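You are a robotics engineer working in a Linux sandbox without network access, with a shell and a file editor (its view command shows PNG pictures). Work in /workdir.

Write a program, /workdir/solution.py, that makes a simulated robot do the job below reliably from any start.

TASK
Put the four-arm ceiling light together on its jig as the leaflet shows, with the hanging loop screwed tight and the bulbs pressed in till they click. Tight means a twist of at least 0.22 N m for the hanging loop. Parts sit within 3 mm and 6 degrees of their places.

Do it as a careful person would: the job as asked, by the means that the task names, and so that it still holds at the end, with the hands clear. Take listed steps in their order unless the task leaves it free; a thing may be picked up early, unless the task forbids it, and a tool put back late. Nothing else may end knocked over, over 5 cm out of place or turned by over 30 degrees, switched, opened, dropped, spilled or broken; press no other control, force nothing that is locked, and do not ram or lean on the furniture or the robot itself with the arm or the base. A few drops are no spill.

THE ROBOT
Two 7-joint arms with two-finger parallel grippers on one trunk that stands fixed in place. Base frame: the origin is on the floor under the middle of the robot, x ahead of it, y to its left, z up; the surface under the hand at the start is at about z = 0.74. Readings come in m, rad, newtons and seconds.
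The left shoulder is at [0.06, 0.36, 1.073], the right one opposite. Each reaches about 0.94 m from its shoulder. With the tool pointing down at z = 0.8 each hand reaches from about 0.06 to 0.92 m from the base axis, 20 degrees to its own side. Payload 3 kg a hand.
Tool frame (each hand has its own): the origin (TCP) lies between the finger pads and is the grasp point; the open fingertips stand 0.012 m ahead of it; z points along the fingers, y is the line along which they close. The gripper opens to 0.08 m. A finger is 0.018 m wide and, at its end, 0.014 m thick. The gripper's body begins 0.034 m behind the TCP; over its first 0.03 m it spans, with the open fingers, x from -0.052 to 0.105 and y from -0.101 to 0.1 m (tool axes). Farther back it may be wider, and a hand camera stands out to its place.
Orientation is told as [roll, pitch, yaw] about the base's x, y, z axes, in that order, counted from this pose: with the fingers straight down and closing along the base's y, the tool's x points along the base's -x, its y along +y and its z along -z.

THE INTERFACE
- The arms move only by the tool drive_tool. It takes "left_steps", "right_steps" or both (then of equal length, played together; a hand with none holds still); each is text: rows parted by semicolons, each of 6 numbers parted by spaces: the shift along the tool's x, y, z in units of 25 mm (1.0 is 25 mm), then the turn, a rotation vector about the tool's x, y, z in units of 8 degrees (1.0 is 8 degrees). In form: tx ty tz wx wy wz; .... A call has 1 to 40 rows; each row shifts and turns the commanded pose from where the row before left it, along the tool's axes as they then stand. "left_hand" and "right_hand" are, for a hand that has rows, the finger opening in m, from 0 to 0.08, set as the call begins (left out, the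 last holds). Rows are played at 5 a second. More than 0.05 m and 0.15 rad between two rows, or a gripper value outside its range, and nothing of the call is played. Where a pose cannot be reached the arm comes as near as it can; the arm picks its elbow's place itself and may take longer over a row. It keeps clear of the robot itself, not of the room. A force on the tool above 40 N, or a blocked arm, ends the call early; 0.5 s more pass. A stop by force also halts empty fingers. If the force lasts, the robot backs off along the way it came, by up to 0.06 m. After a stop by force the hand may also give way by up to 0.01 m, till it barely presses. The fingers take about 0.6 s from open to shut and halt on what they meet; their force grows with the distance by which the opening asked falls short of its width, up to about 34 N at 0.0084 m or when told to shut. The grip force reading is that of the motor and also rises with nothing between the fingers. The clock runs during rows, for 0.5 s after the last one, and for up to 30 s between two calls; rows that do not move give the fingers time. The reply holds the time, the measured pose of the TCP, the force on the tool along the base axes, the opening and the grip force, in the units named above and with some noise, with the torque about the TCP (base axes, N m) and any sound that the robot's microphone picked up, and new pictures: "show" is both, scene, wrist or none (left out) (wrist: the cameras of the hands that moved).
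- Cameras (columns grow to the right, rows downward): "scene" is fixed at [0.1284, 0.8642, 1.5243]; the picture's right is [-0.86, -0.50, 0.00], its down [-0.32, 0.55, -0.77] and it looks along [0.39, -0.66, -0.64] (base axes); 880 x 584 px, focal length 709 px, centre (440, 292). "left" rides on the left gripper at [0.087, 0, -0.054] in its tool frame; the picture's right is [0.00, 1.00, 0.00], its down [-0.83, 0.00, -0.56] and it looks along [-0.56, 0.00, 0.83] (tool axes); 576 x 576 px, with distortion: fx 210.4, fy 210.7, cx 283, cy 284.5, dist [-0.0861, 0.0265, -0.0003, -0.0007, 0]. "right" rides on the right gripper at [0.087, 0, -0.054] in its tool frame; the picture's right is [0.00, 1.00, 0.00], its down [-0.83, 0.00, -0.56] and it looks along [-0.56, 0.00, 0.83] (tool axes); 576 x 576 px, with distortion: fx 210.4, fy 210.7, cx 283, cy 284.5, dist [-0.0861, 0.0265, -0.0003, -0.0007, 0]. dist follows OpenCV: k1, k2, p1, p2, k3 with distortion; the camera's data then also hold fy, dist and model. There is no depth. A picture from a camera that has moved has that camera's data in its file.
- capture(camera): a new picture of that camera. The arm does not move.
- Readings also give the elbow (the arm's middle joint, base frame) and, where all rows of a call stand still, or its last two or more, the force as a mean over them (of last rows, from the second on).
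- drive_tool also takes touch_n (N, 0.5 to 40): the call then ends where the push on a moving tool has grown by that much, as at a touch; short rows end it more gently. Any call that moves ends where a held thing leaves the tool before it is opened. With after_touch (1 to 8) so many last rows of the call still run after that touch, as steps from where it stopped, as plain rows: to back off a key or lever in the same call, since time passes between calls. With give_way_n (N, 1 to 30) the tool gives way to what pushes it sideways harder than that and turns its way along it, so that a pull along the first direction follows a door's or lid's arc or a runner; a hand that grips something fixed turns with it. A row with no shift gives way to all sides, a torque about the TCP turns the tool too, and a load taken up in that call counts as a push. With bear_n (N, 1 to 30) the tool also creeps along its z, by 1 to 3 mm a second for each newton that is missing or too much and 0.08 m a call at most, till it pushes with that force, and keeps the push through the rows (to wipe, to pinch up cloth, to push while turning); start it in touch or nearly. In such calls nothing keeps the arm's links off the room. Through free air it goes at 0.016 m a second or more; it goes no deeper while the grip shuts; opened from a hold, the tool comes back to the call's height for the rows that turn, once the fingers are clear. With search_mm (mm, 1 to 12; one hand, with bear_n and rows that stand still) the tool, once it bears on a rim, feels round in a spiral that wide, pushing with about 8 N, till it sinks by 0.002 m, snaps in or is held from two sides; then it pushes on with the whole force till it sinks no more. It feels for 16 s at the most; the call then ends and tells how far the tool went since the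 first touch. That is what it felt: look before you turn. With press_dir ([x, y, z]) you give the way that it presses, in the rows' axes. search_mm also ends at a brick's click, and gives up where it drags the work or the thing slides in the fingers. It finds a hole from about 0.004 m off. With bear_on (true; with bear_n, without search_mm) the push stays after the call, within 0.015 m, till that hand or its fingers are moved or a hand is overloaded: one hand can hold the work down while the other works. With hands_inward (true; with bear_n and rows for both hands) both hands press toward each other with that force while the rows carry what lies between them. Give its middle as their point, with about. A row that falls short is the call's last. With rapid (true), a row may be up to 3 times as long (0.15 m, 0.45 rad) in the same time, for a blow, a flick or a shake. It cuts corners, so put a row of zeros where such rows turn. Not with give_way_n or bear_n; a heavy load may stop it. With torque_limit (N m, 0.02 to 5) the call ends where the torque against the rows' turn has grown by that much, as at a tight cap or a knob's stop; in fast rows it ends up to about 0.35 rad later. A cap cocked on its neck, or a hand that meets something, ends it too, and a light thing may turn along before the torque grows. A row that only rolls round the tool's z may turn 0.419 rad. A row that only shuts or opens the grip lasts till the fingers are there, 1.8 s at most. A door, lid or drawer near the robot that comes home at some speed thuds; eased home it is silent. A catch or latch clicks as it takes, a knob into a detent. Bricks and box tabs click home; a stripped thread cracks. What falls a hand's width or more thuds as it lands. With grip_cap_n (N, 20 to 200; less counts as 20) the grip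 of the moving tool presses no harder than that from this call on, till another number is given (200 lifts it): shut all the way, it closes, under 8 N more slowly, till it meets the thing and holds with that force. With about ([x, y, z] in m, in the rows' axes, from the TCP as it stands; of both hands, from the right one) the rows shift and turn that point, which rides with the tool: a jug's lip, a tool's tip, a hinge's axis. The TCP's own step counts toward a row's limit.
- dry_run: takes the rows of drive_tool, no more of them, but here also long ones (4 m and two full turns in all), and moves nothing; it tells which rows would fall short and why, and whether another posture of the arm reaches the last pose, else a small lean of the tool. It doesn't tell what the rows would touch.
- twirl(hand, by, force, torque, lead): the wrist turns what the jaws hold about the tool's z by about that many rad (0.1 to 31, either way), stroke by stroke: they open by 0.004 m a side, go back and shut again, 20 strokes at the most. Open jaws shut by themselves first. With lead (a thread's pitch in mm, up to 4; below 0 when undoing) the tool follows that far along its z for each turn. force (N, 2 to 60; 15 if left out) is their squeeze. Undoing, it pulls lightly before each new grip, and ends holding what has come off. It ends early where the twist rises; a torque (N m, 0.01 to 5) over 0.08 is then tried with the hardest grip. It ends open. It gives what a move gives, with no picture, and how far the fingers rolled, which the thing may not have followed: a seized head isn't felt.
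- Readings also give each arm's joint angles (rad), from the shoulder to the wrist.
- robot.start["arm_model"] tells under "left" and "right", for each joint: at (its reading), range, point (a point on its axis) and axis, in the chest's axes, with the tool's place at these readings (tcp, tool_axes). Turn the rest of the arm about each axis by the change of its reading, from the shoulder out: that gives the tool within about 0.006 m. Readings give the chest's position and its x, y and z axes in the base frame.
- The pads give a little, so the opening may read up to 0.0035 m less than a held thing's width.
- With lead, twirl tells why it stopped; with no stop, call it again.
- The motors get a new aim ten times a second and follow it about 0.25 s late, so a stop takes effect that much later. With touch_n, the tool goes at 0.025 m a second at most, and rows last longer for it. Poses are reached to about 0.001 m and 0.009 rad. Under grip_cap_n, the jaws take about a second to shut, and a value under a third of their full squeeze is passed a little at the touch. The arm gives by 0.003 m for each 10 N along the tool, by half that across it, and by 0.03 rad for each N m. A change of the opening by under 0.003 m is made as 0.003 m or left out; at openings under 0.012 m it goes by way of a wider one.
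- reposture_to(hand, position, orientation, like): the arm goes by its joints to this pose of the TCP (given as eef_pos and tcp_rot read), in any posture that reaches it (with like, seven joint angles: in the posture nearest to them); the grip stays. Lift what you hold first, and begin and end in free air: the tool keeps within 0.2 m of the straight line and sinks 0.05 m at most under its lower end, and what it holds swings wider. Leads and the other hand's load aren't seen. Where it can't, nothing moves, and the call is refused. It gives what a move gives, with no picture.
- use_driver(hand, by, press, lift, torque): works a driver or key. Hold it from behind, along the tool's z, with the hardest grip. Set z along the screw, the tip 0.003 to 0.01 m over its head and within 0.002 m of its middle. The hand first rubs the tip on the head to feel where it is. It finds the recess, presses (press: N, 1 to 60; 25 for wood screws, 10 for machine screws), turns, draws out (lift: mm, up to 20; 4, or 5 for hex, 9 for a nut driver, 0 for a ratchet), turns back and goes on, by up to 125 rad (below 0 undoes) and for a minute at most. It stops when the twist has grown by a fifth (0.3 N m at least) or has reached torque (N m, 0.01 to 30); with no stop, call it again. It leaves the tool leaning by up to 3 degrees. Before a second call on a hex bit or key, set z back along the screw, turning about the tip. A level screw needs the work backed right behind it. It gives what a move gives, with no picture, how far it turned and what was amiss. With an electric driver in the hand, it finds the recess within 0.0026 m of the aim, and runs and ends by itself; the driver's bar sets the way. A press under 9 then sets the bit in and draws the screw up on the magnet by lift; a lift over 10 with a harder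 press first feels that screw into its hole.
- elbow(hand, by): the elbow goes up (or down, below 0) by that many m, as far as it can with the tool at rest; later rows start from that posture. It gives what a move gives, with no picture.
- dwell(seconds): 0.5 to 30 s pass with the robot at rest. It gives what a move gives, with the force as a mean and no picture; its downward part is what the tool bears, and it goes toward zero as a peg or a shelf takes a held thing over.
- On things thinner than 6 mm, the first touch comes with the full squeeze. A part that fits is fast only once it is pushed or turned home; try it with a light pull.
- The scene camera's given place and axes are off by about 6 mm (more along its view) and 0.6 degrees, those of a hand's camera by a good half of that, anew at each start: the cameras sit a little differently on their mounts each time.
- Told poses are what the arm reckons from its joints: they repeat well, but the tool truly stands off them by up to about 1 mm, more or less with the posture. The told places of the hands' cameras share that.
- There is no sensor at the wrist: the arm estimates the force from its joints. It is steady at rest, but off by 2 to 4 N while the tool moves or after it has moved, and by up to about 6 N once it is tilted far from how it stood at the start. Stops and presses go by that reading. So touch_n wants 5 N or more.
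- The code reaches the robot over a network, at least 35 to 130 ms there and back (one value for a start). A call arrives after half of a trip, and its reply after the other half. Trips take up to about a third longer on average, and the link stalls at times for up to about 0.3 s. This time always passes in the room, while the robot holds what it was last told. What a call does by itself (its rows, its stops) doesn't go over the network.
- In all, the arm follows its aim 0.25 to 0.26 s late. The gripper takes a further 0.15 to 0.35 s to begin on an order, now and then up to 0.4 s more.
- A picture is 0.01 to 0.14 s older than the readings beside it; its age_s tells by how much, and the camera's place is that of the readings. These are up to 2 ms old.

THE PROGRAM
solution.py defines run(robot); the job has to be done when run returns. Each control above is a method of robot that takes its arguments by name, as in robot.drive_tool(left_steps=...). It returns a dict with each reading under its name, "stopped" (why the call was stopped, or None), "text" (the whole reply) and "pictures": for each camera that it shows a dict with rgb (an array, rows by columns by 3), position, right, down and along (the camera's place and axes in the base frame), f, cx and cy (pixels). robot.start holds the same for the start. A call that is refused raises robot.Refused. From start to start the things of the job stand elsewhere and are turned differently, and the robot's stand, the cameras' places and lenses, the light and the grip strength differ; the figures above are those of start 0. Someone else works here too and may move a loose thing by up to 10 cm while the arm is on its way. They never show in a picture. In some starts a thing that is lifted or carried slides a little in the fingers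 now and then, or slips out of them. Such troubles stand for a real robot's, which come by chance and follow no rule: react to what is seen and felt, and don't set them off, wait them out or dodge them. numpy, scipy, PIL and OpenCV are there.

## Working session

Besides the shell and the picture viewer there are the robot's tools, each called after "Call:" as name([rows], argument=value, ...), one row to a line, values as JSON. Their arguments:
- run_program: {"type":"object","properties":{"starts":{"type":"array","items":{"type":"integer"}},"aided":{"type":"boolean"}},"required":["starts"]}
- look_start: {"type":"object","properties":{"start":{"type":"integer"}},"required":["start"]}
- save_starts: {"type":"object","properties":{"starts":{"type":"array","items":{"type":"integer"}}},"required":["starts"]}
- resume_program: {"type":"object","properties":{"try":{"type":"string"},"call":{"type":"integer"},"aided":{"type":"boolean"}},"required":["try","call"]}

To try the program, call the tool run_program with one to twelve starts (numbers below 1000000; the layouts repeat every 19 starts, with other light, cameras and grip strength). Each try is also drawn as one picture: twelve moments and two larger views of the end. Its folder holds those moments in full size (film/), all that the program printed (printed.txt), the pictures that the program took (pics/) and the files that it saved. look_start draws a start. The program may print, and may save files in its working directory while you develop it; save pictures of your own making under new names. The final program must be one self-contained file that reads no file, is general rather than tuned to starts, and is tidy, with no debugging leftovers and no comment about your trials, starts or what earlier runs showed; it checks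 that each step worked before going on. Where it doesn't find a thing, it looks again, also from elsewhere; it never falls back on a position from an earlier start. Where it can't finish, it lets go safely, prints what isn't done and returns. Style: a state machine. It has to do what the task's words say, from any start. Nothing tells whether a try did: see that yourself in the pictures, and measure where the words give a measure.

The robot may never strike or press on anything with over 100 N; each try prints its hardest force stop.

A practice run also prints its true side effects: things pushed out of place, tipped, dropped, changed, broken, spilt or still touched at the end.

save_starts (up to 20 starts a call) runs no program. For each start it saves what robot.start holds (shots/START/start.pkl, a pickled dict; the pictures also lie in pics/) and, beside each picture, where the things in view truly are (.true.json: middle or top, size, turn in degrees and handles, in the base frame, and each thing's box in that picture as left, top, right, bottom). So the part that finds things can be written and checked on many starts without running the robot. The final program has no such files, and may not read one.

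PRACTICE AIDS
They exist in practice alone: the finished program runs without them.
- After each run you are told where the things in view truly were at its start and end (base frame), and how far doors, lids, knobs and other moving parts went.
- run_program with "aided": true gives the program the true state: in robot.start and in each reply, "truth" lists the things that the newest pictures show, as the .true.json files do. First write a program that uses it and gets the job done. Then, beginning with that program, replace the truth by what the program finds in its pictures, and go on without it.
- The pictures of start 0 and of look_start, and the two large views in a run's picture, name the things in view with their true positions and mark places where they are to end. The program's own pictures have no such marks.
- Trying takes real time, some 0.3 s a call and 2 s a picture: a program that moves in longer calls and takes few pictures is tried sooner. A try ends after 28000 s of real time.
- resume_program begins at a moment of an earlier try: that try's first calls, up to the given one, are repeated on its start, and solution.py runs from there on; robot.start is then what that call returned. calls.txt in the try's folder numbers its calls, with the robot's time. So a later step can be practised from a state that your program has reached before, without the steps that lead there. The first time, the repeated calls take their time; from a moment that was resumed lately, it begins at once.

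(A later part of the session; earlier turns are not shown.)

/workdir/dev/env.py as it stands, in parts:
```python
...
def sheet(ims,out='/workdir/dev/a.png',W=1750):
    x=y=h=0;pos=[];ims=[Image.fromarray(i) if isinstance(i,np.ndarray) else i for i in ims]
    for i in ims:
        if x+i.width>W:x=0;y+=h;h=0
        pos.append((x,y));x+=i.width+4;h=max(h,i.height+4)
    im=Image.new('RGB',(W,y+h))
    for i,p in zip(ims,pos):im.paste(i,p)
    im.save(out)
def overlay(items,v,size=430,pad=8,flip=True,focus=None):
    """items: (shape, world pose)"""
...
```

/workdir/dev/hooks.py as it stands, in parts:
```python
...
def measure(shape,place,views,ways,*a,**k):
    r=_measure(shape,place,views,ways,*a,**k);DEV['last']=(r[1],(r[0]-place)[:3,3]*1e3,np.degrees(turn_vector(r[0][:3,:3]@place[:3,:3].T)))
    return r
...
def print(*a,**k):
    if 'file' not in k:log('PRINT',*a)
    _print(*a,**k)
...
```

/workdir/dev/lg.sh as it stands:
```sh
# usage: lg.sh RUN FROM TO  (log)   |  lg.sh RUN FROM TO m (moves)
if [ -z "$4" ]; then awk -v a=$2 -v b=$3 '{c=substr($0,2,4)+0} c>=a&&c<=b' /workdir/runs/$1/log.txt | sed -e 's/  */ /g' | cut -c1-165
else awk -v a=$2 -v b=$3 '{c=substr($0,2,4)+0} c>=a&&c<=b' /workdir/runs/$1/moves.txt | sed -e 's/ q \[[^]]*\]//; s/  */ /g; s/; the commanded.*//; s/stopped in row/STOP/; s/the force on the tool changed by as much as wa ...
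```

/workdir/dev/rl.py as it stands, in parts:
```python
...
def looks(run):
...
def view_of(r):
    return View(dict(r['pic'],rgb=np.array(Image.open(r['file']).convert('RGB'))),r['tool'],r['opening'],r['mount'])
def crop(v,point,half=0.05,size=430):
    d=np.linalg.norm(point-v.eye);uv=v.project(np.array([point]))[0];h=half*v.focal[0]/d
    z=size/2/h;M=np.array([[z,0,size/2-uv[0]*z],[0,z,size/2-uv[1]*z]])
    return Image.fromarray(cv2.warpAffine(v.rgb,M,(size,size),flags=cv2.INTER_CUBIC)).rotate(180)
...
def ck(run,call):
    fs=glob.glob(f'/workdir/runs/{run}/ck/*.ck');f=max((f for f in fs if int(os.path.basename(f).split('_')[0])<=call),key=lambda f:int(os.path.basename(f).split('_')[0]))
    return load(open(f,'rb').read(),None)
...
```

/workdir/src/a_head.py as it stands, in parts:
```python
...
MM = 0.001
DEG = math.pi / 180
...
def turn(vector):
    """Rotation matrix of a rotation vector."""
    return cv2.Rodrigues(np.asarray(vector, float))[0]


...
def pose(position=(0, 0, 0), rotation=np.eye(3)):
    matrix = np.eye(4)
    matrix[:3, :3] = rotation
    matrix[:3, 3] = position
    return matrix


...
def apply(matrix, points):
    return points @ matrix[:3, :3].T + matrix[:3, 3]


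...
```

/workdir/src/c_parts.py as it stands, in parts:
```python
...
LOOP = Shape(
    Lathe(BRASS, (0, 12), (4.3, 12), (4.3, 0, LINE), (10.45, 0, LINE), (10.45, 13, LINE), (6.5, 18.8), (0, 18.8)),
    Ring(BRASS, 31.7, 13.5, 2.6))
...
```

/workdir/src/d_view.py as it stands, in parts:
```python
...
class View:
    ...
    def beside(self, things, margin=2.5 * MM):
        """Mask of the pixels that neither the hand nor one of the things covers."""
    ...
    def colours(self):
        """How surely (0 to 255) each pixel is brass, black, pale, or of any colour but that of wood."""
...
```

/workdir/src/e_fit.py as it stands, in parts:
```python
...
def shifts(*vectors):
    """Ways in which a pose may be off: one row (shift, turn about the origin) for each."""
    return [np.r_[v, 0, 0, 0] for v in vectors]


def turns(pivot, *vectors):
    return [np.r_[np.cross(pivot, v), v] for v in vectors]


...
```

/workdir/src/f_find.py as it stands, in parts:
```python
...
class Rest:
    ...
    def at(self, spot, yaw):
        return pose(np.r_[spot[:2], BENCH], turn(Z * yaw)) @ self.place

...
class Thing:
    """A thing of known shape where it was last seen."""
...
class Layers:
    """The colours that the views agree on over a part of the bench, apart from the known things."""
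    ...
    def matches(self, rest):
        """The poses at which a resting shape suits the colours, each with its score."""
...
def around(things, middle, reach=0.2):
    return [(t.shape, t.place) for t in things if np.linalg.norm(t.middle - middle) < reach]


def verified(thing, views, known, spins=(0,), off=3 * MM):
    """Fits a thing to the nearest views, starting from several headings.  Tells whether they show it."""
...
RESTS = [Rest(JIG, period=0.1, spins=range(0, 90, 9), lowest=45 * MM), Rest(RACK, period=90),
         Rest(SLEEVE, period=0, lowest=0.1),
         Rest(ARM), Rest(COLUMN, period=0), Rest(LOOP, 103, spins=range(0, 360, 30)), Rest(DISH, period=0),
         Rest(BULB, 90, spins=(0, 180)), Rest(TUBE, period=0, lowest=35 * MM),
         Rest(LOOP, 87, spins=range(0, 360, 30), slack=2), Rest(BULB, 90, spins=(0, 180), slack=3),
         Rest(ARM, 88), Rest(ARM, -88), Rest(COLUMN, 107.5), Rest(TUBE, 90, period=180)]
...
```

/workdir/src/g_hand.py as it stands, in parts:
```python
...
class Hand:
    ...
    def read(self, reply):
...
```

View /workdir/dev/a.png

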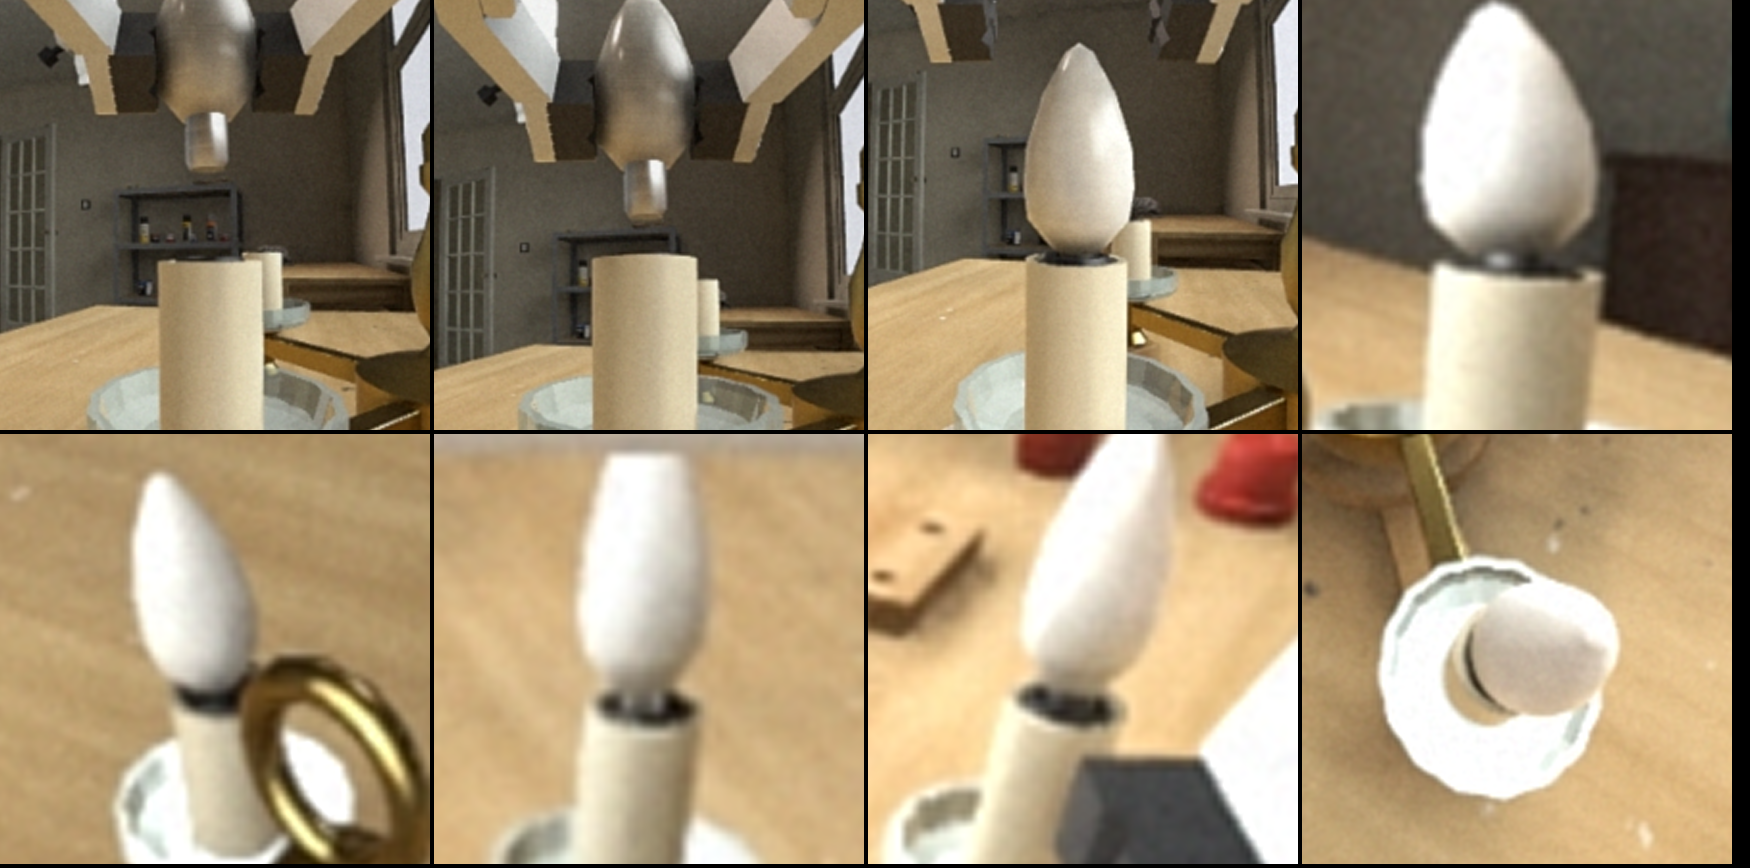

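```bash
cd /workdir; sh dev/lg.sh 025_start4 41 120 | grep -E "MOVE|LOOP|grip|lower|missing" | head -30; sh dev/lg.sh 025_start4 46 54 m; sh dev/lg.sh 025_start7 41 70 | grep -E "MOVE|DISH|grip|lower|missing" | tail -14; sh dev/lg.sh 025_start7 45 50 m; python - <<'E'
exec(open('/workdir/dev/rl.py').read())
L=looks('025_start4');ims=[]
cs=[c for c in L if 42<c<72];print(cs)
for c in cs[:4]:ims.append(crop(view_of(L[c]),np.array([.60,.216,.75]),.11))
L=looks('025_start7');cs=[c for c in L if 42<c<60];print(cs)
for c in cs[:2]:ims.append(crop(view_of(L[c]),np.array([.645,.056,.75]),.08))
cs=[c for c in L if 142<c<150];print(cs)
for c in cs[:2]:ims.append(crop(view_of(L[c]),np.array([.90,.36,.75]),.12))
sheet(ims)
E
```

```text
[ 41 174] missing {} cal 2 cpu 35.8
[ 41 174] LOOP [617.1 216.4 747.2] 0.51 tilt 103
[ 41 174] MOVE left LOOP [617.1 216.4 747.2] cost 12.6 along 24 aside 0 skew 90 pitch 45 open 55 yaw 41 -> ASIDE [368.4 160.2 752.7] cpu 2.7
[ 47 237] support LOOP [616.5 216.2 747.1] 0.5 
[ 49 242] lower gap 1.4 xy [ 0.4 -0.3] F [2.5 1. 1.4] 
[ 50 244] grip w 47.4
[ 70 315] missing {'LOOP': 1} cal 2 cpu 14.9
[ 109 483] missing {} cal 2 cpu 19.5
[ 109 483] LOOP [631.4 195.3 751.5] 0.45 tilt 91
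[ 109 483] MOVE right DISH [650.6 12.3 747.1] cost 1.8 along 17 aside 0 skew 0 pitch 0 open 71 yaw -45 -> ASIDE [360. 280. 740.] cpu 1.5
[ 114 515] lower gap -0.1 xy [ 0. -0.3] F [-0.3 -1.3 2.2] 
[ 115 517] grip w 56.6
[ 46 236.3] l 37 {'left_hand': 0.0548} -> [619.1 217.4 825.7] [-0.1 45.1 41.4] F [ 1.1 -0.2 1.6] T [0.05, -0.15, -0.06] w 55.0 
[ 47 237.3] l 2 {'show': 'wrist'} -> [619.1 217.5 825.9] [-0.1 45.1 41.4] F [ 1. -0.2 1.6] T [0.05, -0.15, -0.05] w 55.0 
[ 48 238.4] l 2 {} -> [616.9 215.3 814. ] [-0.1 45.1 41.4] F [1.8 0.2 3.2] T [0.13, -0.07, -0.01] w 55.0 
[ 49 242.2] l 16 {'touch_n': 7} -> [616.9 216. 757.2] [-0.1 45.1 41.4] F [2.5 1. 1.4] T [-0.14, -0.15, -0.09] w 55.0 
[ 50 243.8] l 1 {'left_hand': 0.0} -> [616.9 216. 757.1] [-0.1 45.1 41.4] F [2.5 1. 1.4] T [-0.14, -0.14, -0.08] w 47.4 
[ 51 245.2] l 4 {} -> [616.9 215.3 791.3] [-0.1 45.1 41.4] F [ 2. 0.2 -1.2] T [-0.06, 0.02, -0.28] w 47.4 
[ 52 247.9] l 40 {} -> [606.9 214.2 913.4] [ 0.1 42.7 37.2] F [ 2.6 -1. 2.3] T [0.3, -0.12, -0.21] w 18.6 ['heard: thud', 'STOP 8 (left hand): the held thing left the tool
[ 53 248.9] l 2 {} -> [606.8 214.1 913.2] [ 0.1 42.7 37.2] F [ 2.1 -0.8 2.4] T [0.32, -0.16, -0.16] w 0.0 
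[ 54 250.4] l 4 {} -> [606.3 214.4 953.6] [ 0.1 42.6 37.3] F [1.4 0.4 1.1] T [-0.29, -0.14, -0.1] w 0.0 
[ 41 169] DISH [ 400.7 -107. 747.1] 0.55 tilt 0
[ 41 169] DISH [645.5 56.6 747.1] 0.71 tilt 0
[ 41 169] DISH [ 602.1 -168.5 747.1] 0.62 tilt 0
[ 41 169] DISH [ 567.5 -385.8 747.1] 0.68 tilt 0
[ 41 169] MOVE right DISH [645.5 56.6 747.1] cost 4.7 along 0 aside 26 skew 0 pitch 12 open 19 yaw 60 -> ASIDE [380. 280. 740.] cpu 1.9
[ 44 211] support DISH [646.8 57.3 747.1] 0.77 ERR [0.8 0.3 0. ] tilt 0.0/0
[ 46 216] lower gap -0.2 xy [-0.1 0. ] F [0.8 1.9 1.6] 
[ 47 218] grip w 3.7
[ 55 243] missing {} cal 2 cpu 3.1
[ 55 243] MOVE right TUBE [541.8 -57.8 760.6] cost 1.4 along 34 aside 0 skew 0 pitch 20 open 38 yaw -210 -> ASIDE [ 480. -200. 740.] cpu 1.5
[ 60 264] lower gap 0.6 xy [-0. -0.1] F [ 0.8 -0.7 2.1] 
[ 61 265] grip w 22.7
[ 66 278] lower gap 3.4 xy [0. 0.6] F [0.1 1.6 0.8] stop
[ 69 282] MOVE right DISH [648.1 56. 747.1] cost 5.2 along 0 aside -26 skew 0 pitch 12 open 19 yaw -255 -> ASIDE [380. 280. 740.] cpu 1.7
[ 45 212.5] r 2 {} -> [624.1 70.9 821.5] [ 0. 12.1 60.1] F [0.1 1.3 1. ] T [0.01, -0.18, 0.13] w 18.7 
[ 46 216.3] r 16 {'touch_n': 7} -> [623.7 70.6 763.4] [ 0. 12.1 60.1] F [0.8 1.9 1.6] T [-0.13, 0.14, 0.06] w 18.7 
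[ 47 217.5] r 1 {'right_hand': 0.0} -> [623.8 70.6 763.8] [-0.1 12.1 60. ] F [0.9 1.6 2.2] T [-0.12, 0.12, 0.05] w 3.7 
[ 48 219.0] r 4 {} -> [623.6 71. 797.7] [ 0. 12.1 60.1] F [-0.6 0.6 0.6] T [0.06, -0.12, -0.06] w 1.5 
[ 49 220.4] r 4 {} -> [623.7 70.5 838.3] [ 0. 12.1 60.1] F [ 0.3 1.4 -1.3] T [-0.04, 0.05, -0.09] w 1.5 
[ 50 227.3] r 29 {'right_hand': 0.08} -> [680.9 77.2 900.3] [ 0.1 0.2 -149.8] F [-1. -0.3 0.5] T [-0.09, -0.13, -0.04] w 80.0 ['heard: thud']
[47, 57, 59, 61, 64, 67, 70]
[44, 51, 53, 55, 58]
[145, 147, 149]
```

View /workdir/dev/a.png

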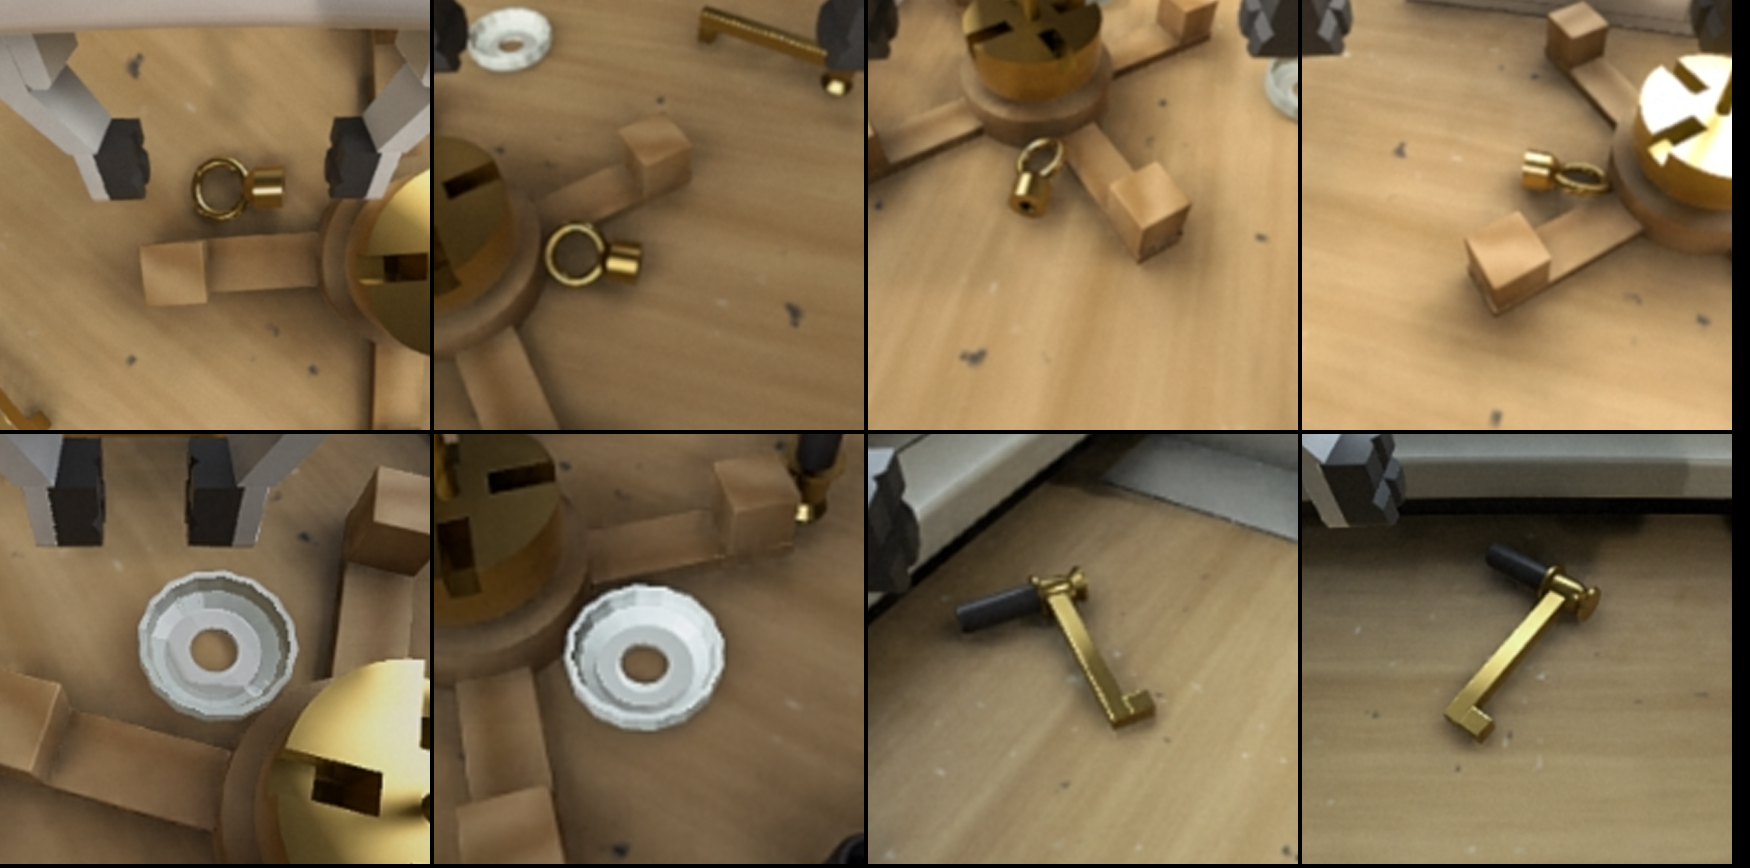

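```bash
cd /workdir; cat > dev/u1.py <<'E'
exec(open('/workdir/dev/rl.py').read())
L=looks('025_start4');job,state,c=ck('025_start4',54);print(state,c,job.spot)
views=[view_of(L[c]) for c in (57,59,61,64,67,70)]
known=job.bench.things
low,high=job.spot[:2]-.17,job.spot[:2]+.17
lay=Layers(views,low,high,known)
for rest in RESTS:
    if rest.shape is LOOP:
        for place,sc in sorted(lay.matches(rest),key=lambda m:-m[1])[:4]:
            t=Thing(rest,place);ok=verified(t,views,known,rest.spins);print(rest.slack,apply(place,LOOP.middle)*1e3,round(sc,2),'->',t.middle*1e3,round(t.score,2))
# free fit
others=around(known,np.array([.63,.195,.75]));best=(None,0)
for yaw in (135,150,165):
  for roll in (-25,0,25):
    P=RESTS[9].at([.631,.195],(yaw+90-180)*DEG)@pose(rotation=turn(Z*roll*DEG))
    for k in range(2):
        m=apply(P,LOOP.middle);P,s=measure(LOOP,P,views[:4],shifts(*np.eye(3)*2*MM)+turns(m,*np.eye(3)*8*DEG),others)
    print(yaw,roll,round(s,2),apply(P,LOOP.middle)*1e3,P[:3,2].round(2),np.degrees(np.arcsin(P[2,0])),np.degrees(np.arccos(P[2,2])))
    if s>best[1]:best=(P,s)
ims=[overlay([(LOOP,best[0])],v,280,12) for v in views]
import copy
for v in views:
    w=copy.copy(v);w.rgb=np.ascontiguousarray(v.colours[...,:3]*v.beside(known)[...,None]+(1-v.beside(known)[...,None])*60).astype(np.uint8);ims.append(crop(w,apply(best[0],LOOP.middle),.045,280))
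sheet(ims)
E
python dev/u1.py
```

```text
State.SEARCH 54 [0.6 0.2 0.9]
1.0 [634.8 221.6 747.3] 0.69 -> [635.6 217.6 747.8] 0.18
2 [631.8 197.6 751.5] 0.67 -> [631.  195.2 750.5] 0.46
135 -25 0.39 [628.7 194.2 750.7] [ 0.5 -0.8 -0.1] -21.839113509450716 98.73903431135574
135 0 0.38 [628.3 193.6 751.9] [ 0.7 -0.7 -0.1] -12.758191453990976 97.57597040318463
135 25 0.29 [628.2 194.1 751.1] [ 0.7 -0.7 -0.1] 16.515714434879698 92.89180975950691
150 -25 0.33 [627.9 192.7 750.9] [ 0.8 -0.6  0.2] -24.00657134694359 79.89526663175124
150 0 0.32 [628.2 192.5 750. ] [ 0.8 -0.6  0.2] -6.505230430480357 81.07303295367724
150 25 0.26 [629.6 192.1 749.6] [ 0.8 -0.6  0.1] 18.639364263033663 87.1541395038571
165 -25 0.27 [627.3 191.2 753. ] [ 0.9 -0.3  0.1] -21.556878821547922 86.02860861351893
165 0 0.27 [630.  195.  751.8] [ 0.9 -0.5  0.2] -5.754847599324983 79.59429311363982
165 25 0.25 [629.4 194.2 750.7] [ 0.8 -0.5  0.1] 27.617950537563388 81.92131657891163
```

View /workdir/dev/a.png

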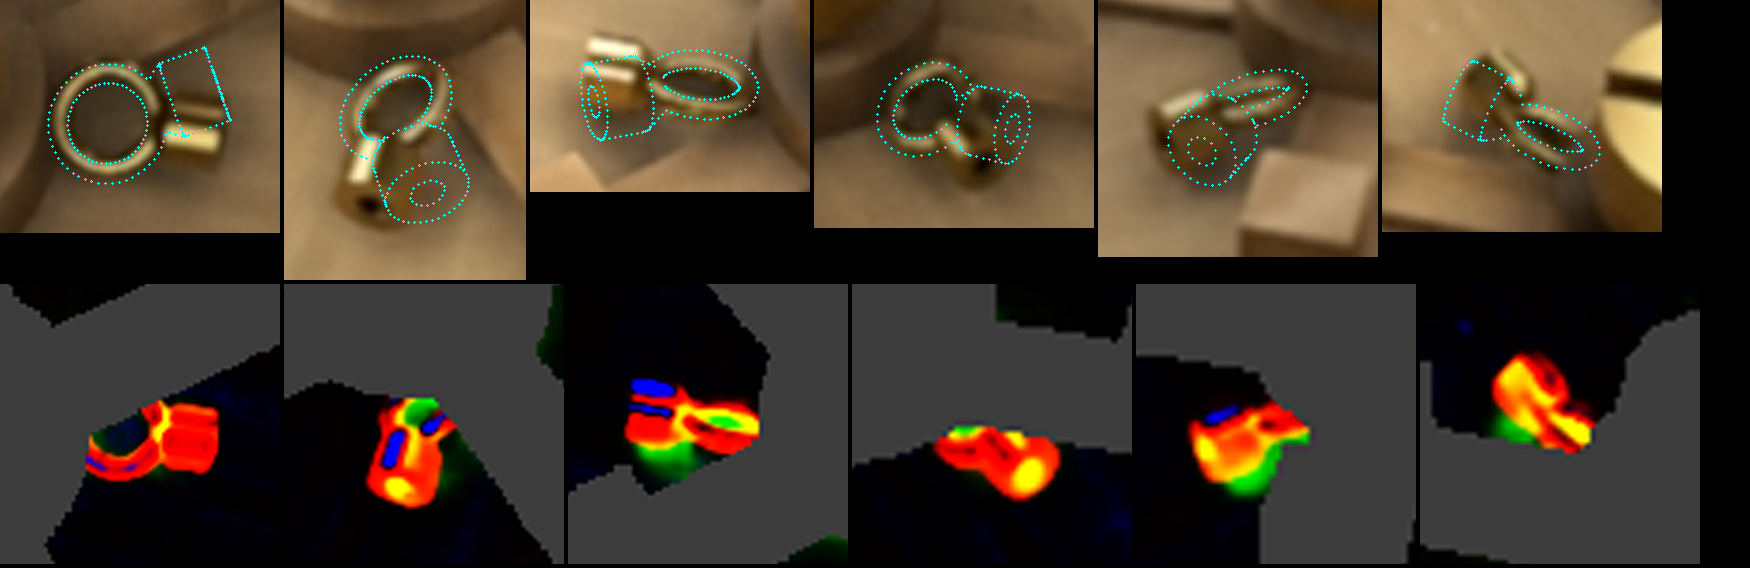

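```bash
cd /workdir; wc -l src/*.py; cat src/a_head.py src/b_solids.py src/c_parts.py
```

```text
  103 src/a_head.py
  176 src/b_solids.py
   66 src/c_parts.py
  190 src/d_view.py
  114 src/e_fit.py
  197 src/f_find.py
  160 src/g_hand.py
  182 src/h_space.py
  221 src/i_plan.py
  142 src/j_bench.py
  449 src/z_run.py
 2000 total
"""Puts the four-arm ceiling light together on its jig.

Order of the leaflet: arms, column, hanging loop, dishes, candle tubes, bulbs.

The hand cameras are calibrated on the grain of the bench.  Parts are found by
their colour and then measured by fitting their outlines to the pictures, on
the bench and again in the fingers.  Every grasp and move is checked against
what was seen.  A state machine at the end of this file runs the job.

Lengths are in metres, except in the drawings of the parts (millimetres).
A pose is a 4 x 4 matrix in the base frame.
"""
import collections
import enum
import functools
import math

import cv2
import numpy as np
from scipy import ndimage
from scipy.optimize import least_squares
from scipy.spatial import cKDTree
from scipy.spatial.transform import Rotation

MM = 0.001
DEG = math.pi / 180
BENCH = 0.74
X, Y, Z = np.eye(3)
SIDES = ("left", "right")


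# ---------------------------------------------------------------- geometry

def unit(v):
    return v / np.maximum(np.linalg.norm(v, axis=-1, keepdims=True), 1e-12)


def turn(vector):
    """Rotation matrix of a rotation vector."""
    return cv2.Rodrigues(np.asarray(vector, float))[0]


def turn_vector(rotation):
    return Rotation.from_matrix(rotation).as_rotvec()


def pose(position=(0, 0, 0), rotation=np.eye(3)):
    matrix = np.eye(4)
    matrix[:3, :3] = rotation
    matrix[:3, 3] = position
    return matrix


def inverse(matrix):
    back = matrix[:3, :3].T
    return pose(-back @ matrix[:3, 3], back)


def apply(matrix, points):
    return points @ matrix[:3, :3].T + matrix[:3, 3]


def shifted(matrix, by):
    return pose(matrix[:3, 3] + by, matrix[:3, :3])


def turned_about(matrix, vector, pivot):
    rotation = turn(vector)
    return pose(pivot + rotation @ (matrix[:3, 3] - pivot), rotation @ matrix[:3, :3])


def angle_between(a, b):
    return math.atan2(np.linalg.norm(np.cross(a, b)), np.dot(a, b))


def turn_onto(a, b):
    """The shortest rotation vector that takes direction a to direction b."""
    return unit(np.cross(a, b)) * angle_between(a, b)


def wrap(angle):
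    return (angle + math.pi) % (2 * math.pi) - math.pi


def heading(v):
    return math.atan2(v[1], v[0])


def level(angle):
    return np.array([math.cos(angle), math.sin(angle), 0.0])


def tool_rotation(yaw=0.0, pitch=0.0, roll=0.0):
    return turn(Z * yaw) @ turn(Y * pitch) @ turn(X * roll) @ np.diag([-1.0, 1.0, -1.0])


def yaw_of(tool):
    return heading(tool[:3, 1]) - math.pi / 2


def apart(a, b):
    """The distance between two points, seen from above."""
    return np.linalg.norm(a[:2] - b[:2])


# ------------------------------------------------------------------ solids

class Lathe:
    """A solid turned about z.  Its section is a list of (radius, height),
    counter-clockwise; a third entry marks a corner that shows as a line."""

    CELL = 0.2 * MM

    def __init__(self, colour, *section):
        self.colour = colour
        self.section = np.array([p[:2] for p in section]) * MM
        self.lines = self.section[[len(p) > 2 for p in section]]
        self.corner = np.array([0.0, self.section[:, 1].min() - 10 * MM])
        self.size = np.ceil((self.section.max(0) + 10 * MM - self.corner) / self.CELL).astype(int)
        grid = np.stack(np.meshgrid(*map(np.arange, self.size), indexing="ij"), -1)
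        grid = (grid + 0.5) * self.CELL + self.corner
        near = np.full(self.size, np.inf)
        inside = np.zeros(self.size, bool)
        for a, b in self.segments():
            along = np.clip((grid - a) @ (b - a) / np.dot(b - a, b - a), 0, 1)
            near = np.minimum(near, np.linalg.norm(grid - a - along[..., None] * (b - a), axis=-1))
            if a[1] != b[1]:
                crossing = a[0] + (grid[..., 1] - a[1]) * (b[0] - a[0]) / (b[1] - a[1])
                inside ^= ((a[1] > grid[..., 1]) != (b[1] > grid[..., 1])) & (grid[..., 0] < crossing)
        self.table = np.where(inside, -near, near)

    def segments(self):
        pairs = zip(self.section, np.roll(self.section, -1, 0))
        return [(a, b) for a, b in pairs if a[0] > 0 or b[0] > 0]

    def distance(self, p):
        r = np.hypot(p[..., 0], p[..., 1]) / self.CELL
        z = (p[..., 2] - self.corner[1]) / self.CELL
        i, j = np.minimum(r, self.size[0] - 1), np.clip(z, 0, self.size[1] - 1)
        return self.table[i.astype(int), j.astype(int)] + np.hypot(r - i, z - j) * self.CELL

    def surface(self, step):
        rings = [circle(*p, step)[0] for a, b in self.segments() for p in spaced(a, b, step)]
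        return np.vstack(rings)

    def edges(self, eye, step):
        found = [circle(r, z, step) for r, z in self.lines]
        reach, bearing = max(math.hypot(eye[0], eye[1]), 1e-6), heading(eye)
        for a, b in self.segments():
            out, up = unit(np.array([b[1] - a[1], a[0] - b[0]]))
            cosine = (a[0] - up * (eye[2] - a[1]) / out) / reach if out > 0.2 else 2
            if abs(cosine) < 1:
                for side in (-1, 1):
                    radial = level(bearing + side * math.acos(cosine))
                    found.append(line(a[0] * radial + a[1] * Z, b[0] * radial + b[1] * Z, step))
        return found


class Block:
    """A box between two corners, turned about z by yaw."""

    def __init__(self, colour, low, high, yaw=0.0):
        self.colour = colour
        self.rotation = turn(Z * yaw)
        self.middle = (np.array(low) + high) / 2 * MM
        self.half = (np.array(high) - low) / 2 * MM

    def distance(self, p):
        q = np.abs(p @ self.rotation - self.middle) - self.half
        return np.linalg.norm(np.maximum(q, 0), axis=-1) + np.minimum(q.max(-1), 0)

    def surface(self, step):
        ticks = [np.linspace(-1, 1, math.ceil(2 * h / step) + 1) for h in self.half]
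        grid = np.stack(np.meshgrid(*ticks), -1).reshape(-1, 3)
        return (grid[np.abs(grid).max(1) == 1] * self.half + self.middle) @ self.rotation.T

    def edges(self, eye, step):
        found = []
        for axis in range(3):
            for signs in ((1, 1), (1, -1), (-1, 1), (-1, -1)):
                ends = [np.insert(signs, axis, s) * self.half + self.middle for s in (-1, 1)]
                found.append(line(*(np.array(ends) @ self.rotation.T), step))
        return found


class Ring:
    """A round wire ring that stands in the x-z plane."""

    def __init__(self, colour, height, radius, wire):
        self.colour = colour
        self.middle, self.radius, self.wire = Z * height * MM, radius * MM, wire * MM

    def distance(self, p):
        q = p - self.middle
        return np.hypot(np.hypot(q[..., 0], q[..., 2]) - self.radius, q[..., 1]) - self.wire

    def spokes(self, step):
        return circle(self.radius, 0, step)[0][:, [0, 2, 1]] / self.radius

    def surface(self, step):
        out = self.spokes(step)
        return np.vstack([self.middle + out * (self.radius + self.wire * math.cos(a))
                          + Y * self.wire * math.sin(a) for a in np.arange(6) * math.pi / 3])

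    def edges(self, eye, step):
        out = self.spokes(step)
        core = self.middle + out * self.radius
        radial, axial = ((eye - core) * out).sum(1), eye[1]
        spread = np.arccos(np.clip(self.wire / np.hypot(radial, axial), -1, 1))
        found = []
        for side in (-1, 1):
            angle = (np.arctan2(axial, radial) + side * spread)[:, None]
            normal = out * np.cos(angle) + Y * np.sin(angle)
            points = core + normal * self.wire
            found.append((points, unit(np.cross(normal, eye - points))))
        return found


def spaced(a, b, step):
    count = max(1, round(np.linalg.norm(b - a) / step))
    return a + ((np.arange(count) + 0.5) / count)[:, None] * (b - a)


def line(a, b, step):
    points = spaced(a, b, step)
    return points, np.tile(unit(b - a), (len(points), 1))


def circle(radius, height, step):
    count = max(8, round(2 * math.pi * radius / step))
    a = np.arange(count) * 2 * math.pi / count
    return (np.c_[radius * np.cos(a), radius * np.sin(a), np.full(count, height)],
            np.c_[-np.sin(a), np.cos(a), np.zeros(count)])


class Shape:
    """A union of solids, less the cuts."""

    def __init__(self, *solids, cuts=()):
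        self.solids, self.cuts = solids, cuts
        patches = [solid.surface(3 * MM) for solid in solids]
        colours = np.concatenate([[s.colour] * len(p) for s, p in zip(solids, patches)])
        points = np.vstack(patches)
        outer = np.abs(self.distance(points)) < 0.3 * MM
        self.points, self.colours = points[outer], colours[outer]
        self.middle = (self.points.min(0) + self.points.max(0)) / 2
        self.radius = np.linalg.norm(self.points - self.middle, axis=1).max() + MM

    def distance(self, p):
        near = np.min([solid.distance(p) for solid in self.solids], 0)
        for cut in self.cuts:
            near = np.maximum(near, -cut.distance(p))
        return near

    def hides(self, points, eye, margin=-0.25 * MM):
        """Which of the points this shape hides from the eye (all in its own frame)."""
        ray = unit(eye - points)
        closest = ((self.middle - points) * ray).sum(1)
        miss = np.linalg.norm(points + closest[:, None] * ray - self.middle, axis=1)
        half = np.sqrt(np.maximum((self.radius + margin) ** 2 - miss ** 2, 0))
        gone = np.maximum(closest - half, 0.5 * MM)
        end = np.minimum(closest + half, np.linalg.norm(eye - points, axis=1))
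        hidden = np.zeros(len(points), bool)
        going = np.flatnonzero(gone < end)
        while len(going):
            clear = self.distance(points[going] + gone[going, None] * ray[going]) - margin
            hidden[going] = clear < 0
            gone[going] += np.maximum(clear, 1.2 * MM)
            going = going[(clear >= 0) & (gone[going] < end[going])]
        return hidden

    def outline(self, eye, step):
        """Points and directions of the lines that an eye sees of the shape."""
        found = [e for solid in (*self.solids, *self.cuts) for e in solid.edges(eye, step)]
        points, tangents = (np.vstack(column) for column in zip(*found))
        outer = np.abs(self.distance(points)) < 0.2 * MM
        points, tangents = points[outer], tangents[outer]
        seen = ~self.hides(points, eye)
        return points[seen], tangents[seen]


# --------------------------------------------------- drawings of the parts

LINE = "line"
BRASS, BLACK, PALE, WOOD = range(4)
QUARTERS = [k * math.pi / 2 for k in range(4)]

JIG = Shape(
    Lathe(BRASS, (0, 25), (38, 25), (38, 58.8, LINE), (3.9, 58.8), (3.9, 155.2, LINE), (0, 155.2)),
    Lathe(WOOD, (0, 0), (46, 0), (46, 25, LINE), (0, 25)),
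    *[Block(WOOD, (101, -14, -1), (129, 14, 35), a) for a in QUARTERS],
    *[Block(WOOD, (0, -14, -1), (105, 14, 9), a) for a in QUARTERS],
    cuts=[Block(BRASS, (13.9, -5.1, 48), (38, 5.1, 58.8), a) for a in QUARTERS]
    + [Block(BRASS, (14.2, -4.8, 48.3), (40, 4.8, 60), a) for a in QUARTERS])

RACK = Shape(Block(WOOD, (-45, -45, -1), (45, 45, 15)),
             *[Block(BLACK, (23.5, 23.5, 10), (32.5, 32.5, 15.1), a) for a in QUARTERS])

SLEEVE = Shape(Lathe(WOOD, (19, 0), (28, 0), (28, 144), (25, 150), (20, 150, LINE), (19, 149)),
               Lathe(BLACK, (0, 0), (19.5, 0), (19.5, 149), (0, 149)))

ARM = Shape(
    Block(BRASS, (-100.5, -4.5, 13.2), (0, 4.5, 24.2)),
    Block(BRASS, (-100.5, -4.5, 0), (-88.6, 4.5, 14)),
    Lathe(BRASS, (0, 0), (10.7, 0, LINE), (6, 6), (8.8, 10), (8.8, 23), (12.9, 26), (12.9, 29, LINE), (0, 29)),
    Lathe(BLACK, (0, 28), (8.45, 28), (8.45, 73.8), (7.3, 75), (6.1, 75, LINE), (5.4, 73.5), (5.4, 63), (0, 63)))

COLUMN = Shape(
    Lathe(BRASS, (4.4, 0), (38, 0), (38, 3, LINE), (14, 11), (8.5, 16), (11.5, 20), (15.8, 32), (16.8, 42),
          (12.5, 56), (8.2, 70), (12, 79), (12, 85, LINE), (4.4, 85, LINE)))

LOOP = Shape(
    Lathe(BRASS, (0, 12), (4.3, 12), (4.3, 0, LINE), (10.45, 0, LINE), (10.45, 13, LINE), (6.5, 18.8), (0, 18.8)),
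    Ring(BRASS, 31.7, 13.5, 2.6))

DISH = Shape(
    Lathe(PALE, (9.15, 0, LINE), (18, 0), (28.7, 6), (28.7, 14.3, LINE), (26, 14.3, LINE), (25.5, 8), (17, 4),
          (9.15, 4, LINE)))

TUBE = Shape(Lathe(PALE, (9.4, 0, LINE), (11.75, 0, LINE), (11.75, 41.2, LINE), (9.4, 41.2, LINE)))

BULB = Shape(
    Lathe(PALE, (0, 0), (4.7, 0, LINE), (4.7, 13.5), (0, 13.5)),
    Lathe(PALE, (0, 12.5), (5.4, 12.5), (10.3, 17.5), (12.4, 24), (12.3, 31), (9.7, 43), (5.7, 52), (1.7, 58),
          (0, 58.5)))

SOCKET_RADIUS = 115 * MM    # from the rod to a socket of the finished light
POST_TOP = 35 * MM          # heights on the jig, over the bench
HUB_TOP = 59 * MM
ROD_TIP = 155 * MM
COLUMN_TOP = 85 * MM        # over its own foot
CUP_TOP = 29 * MM           # heights on an arm, over its foot
DISH_FLOOR = 33 * MM
BULB_FOOT = 64.5 * MM
SOCKET_TOP = 75 * MM


FINGER = np.array([(12, 9, 0, 14.3), (-6, 9, 0, 14.5), (-7, 9, 7, 15), (-22, 10.3, 14, 26), (-35, 10.5, 13, 26.5)]) * MM


def finger_sections(opening):
    """Corners of the cross-sections of both fingers, tip first, in the tool frame."""
    return np.array([[[(front * half, side * (opening / 2 + y), z)
                       for front, y in ((1, inner), (1, outer), (-1, outer), (-1, inner))]
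                      for z, half, inner, outer in FINGER] for side in (-1, 1)])
```

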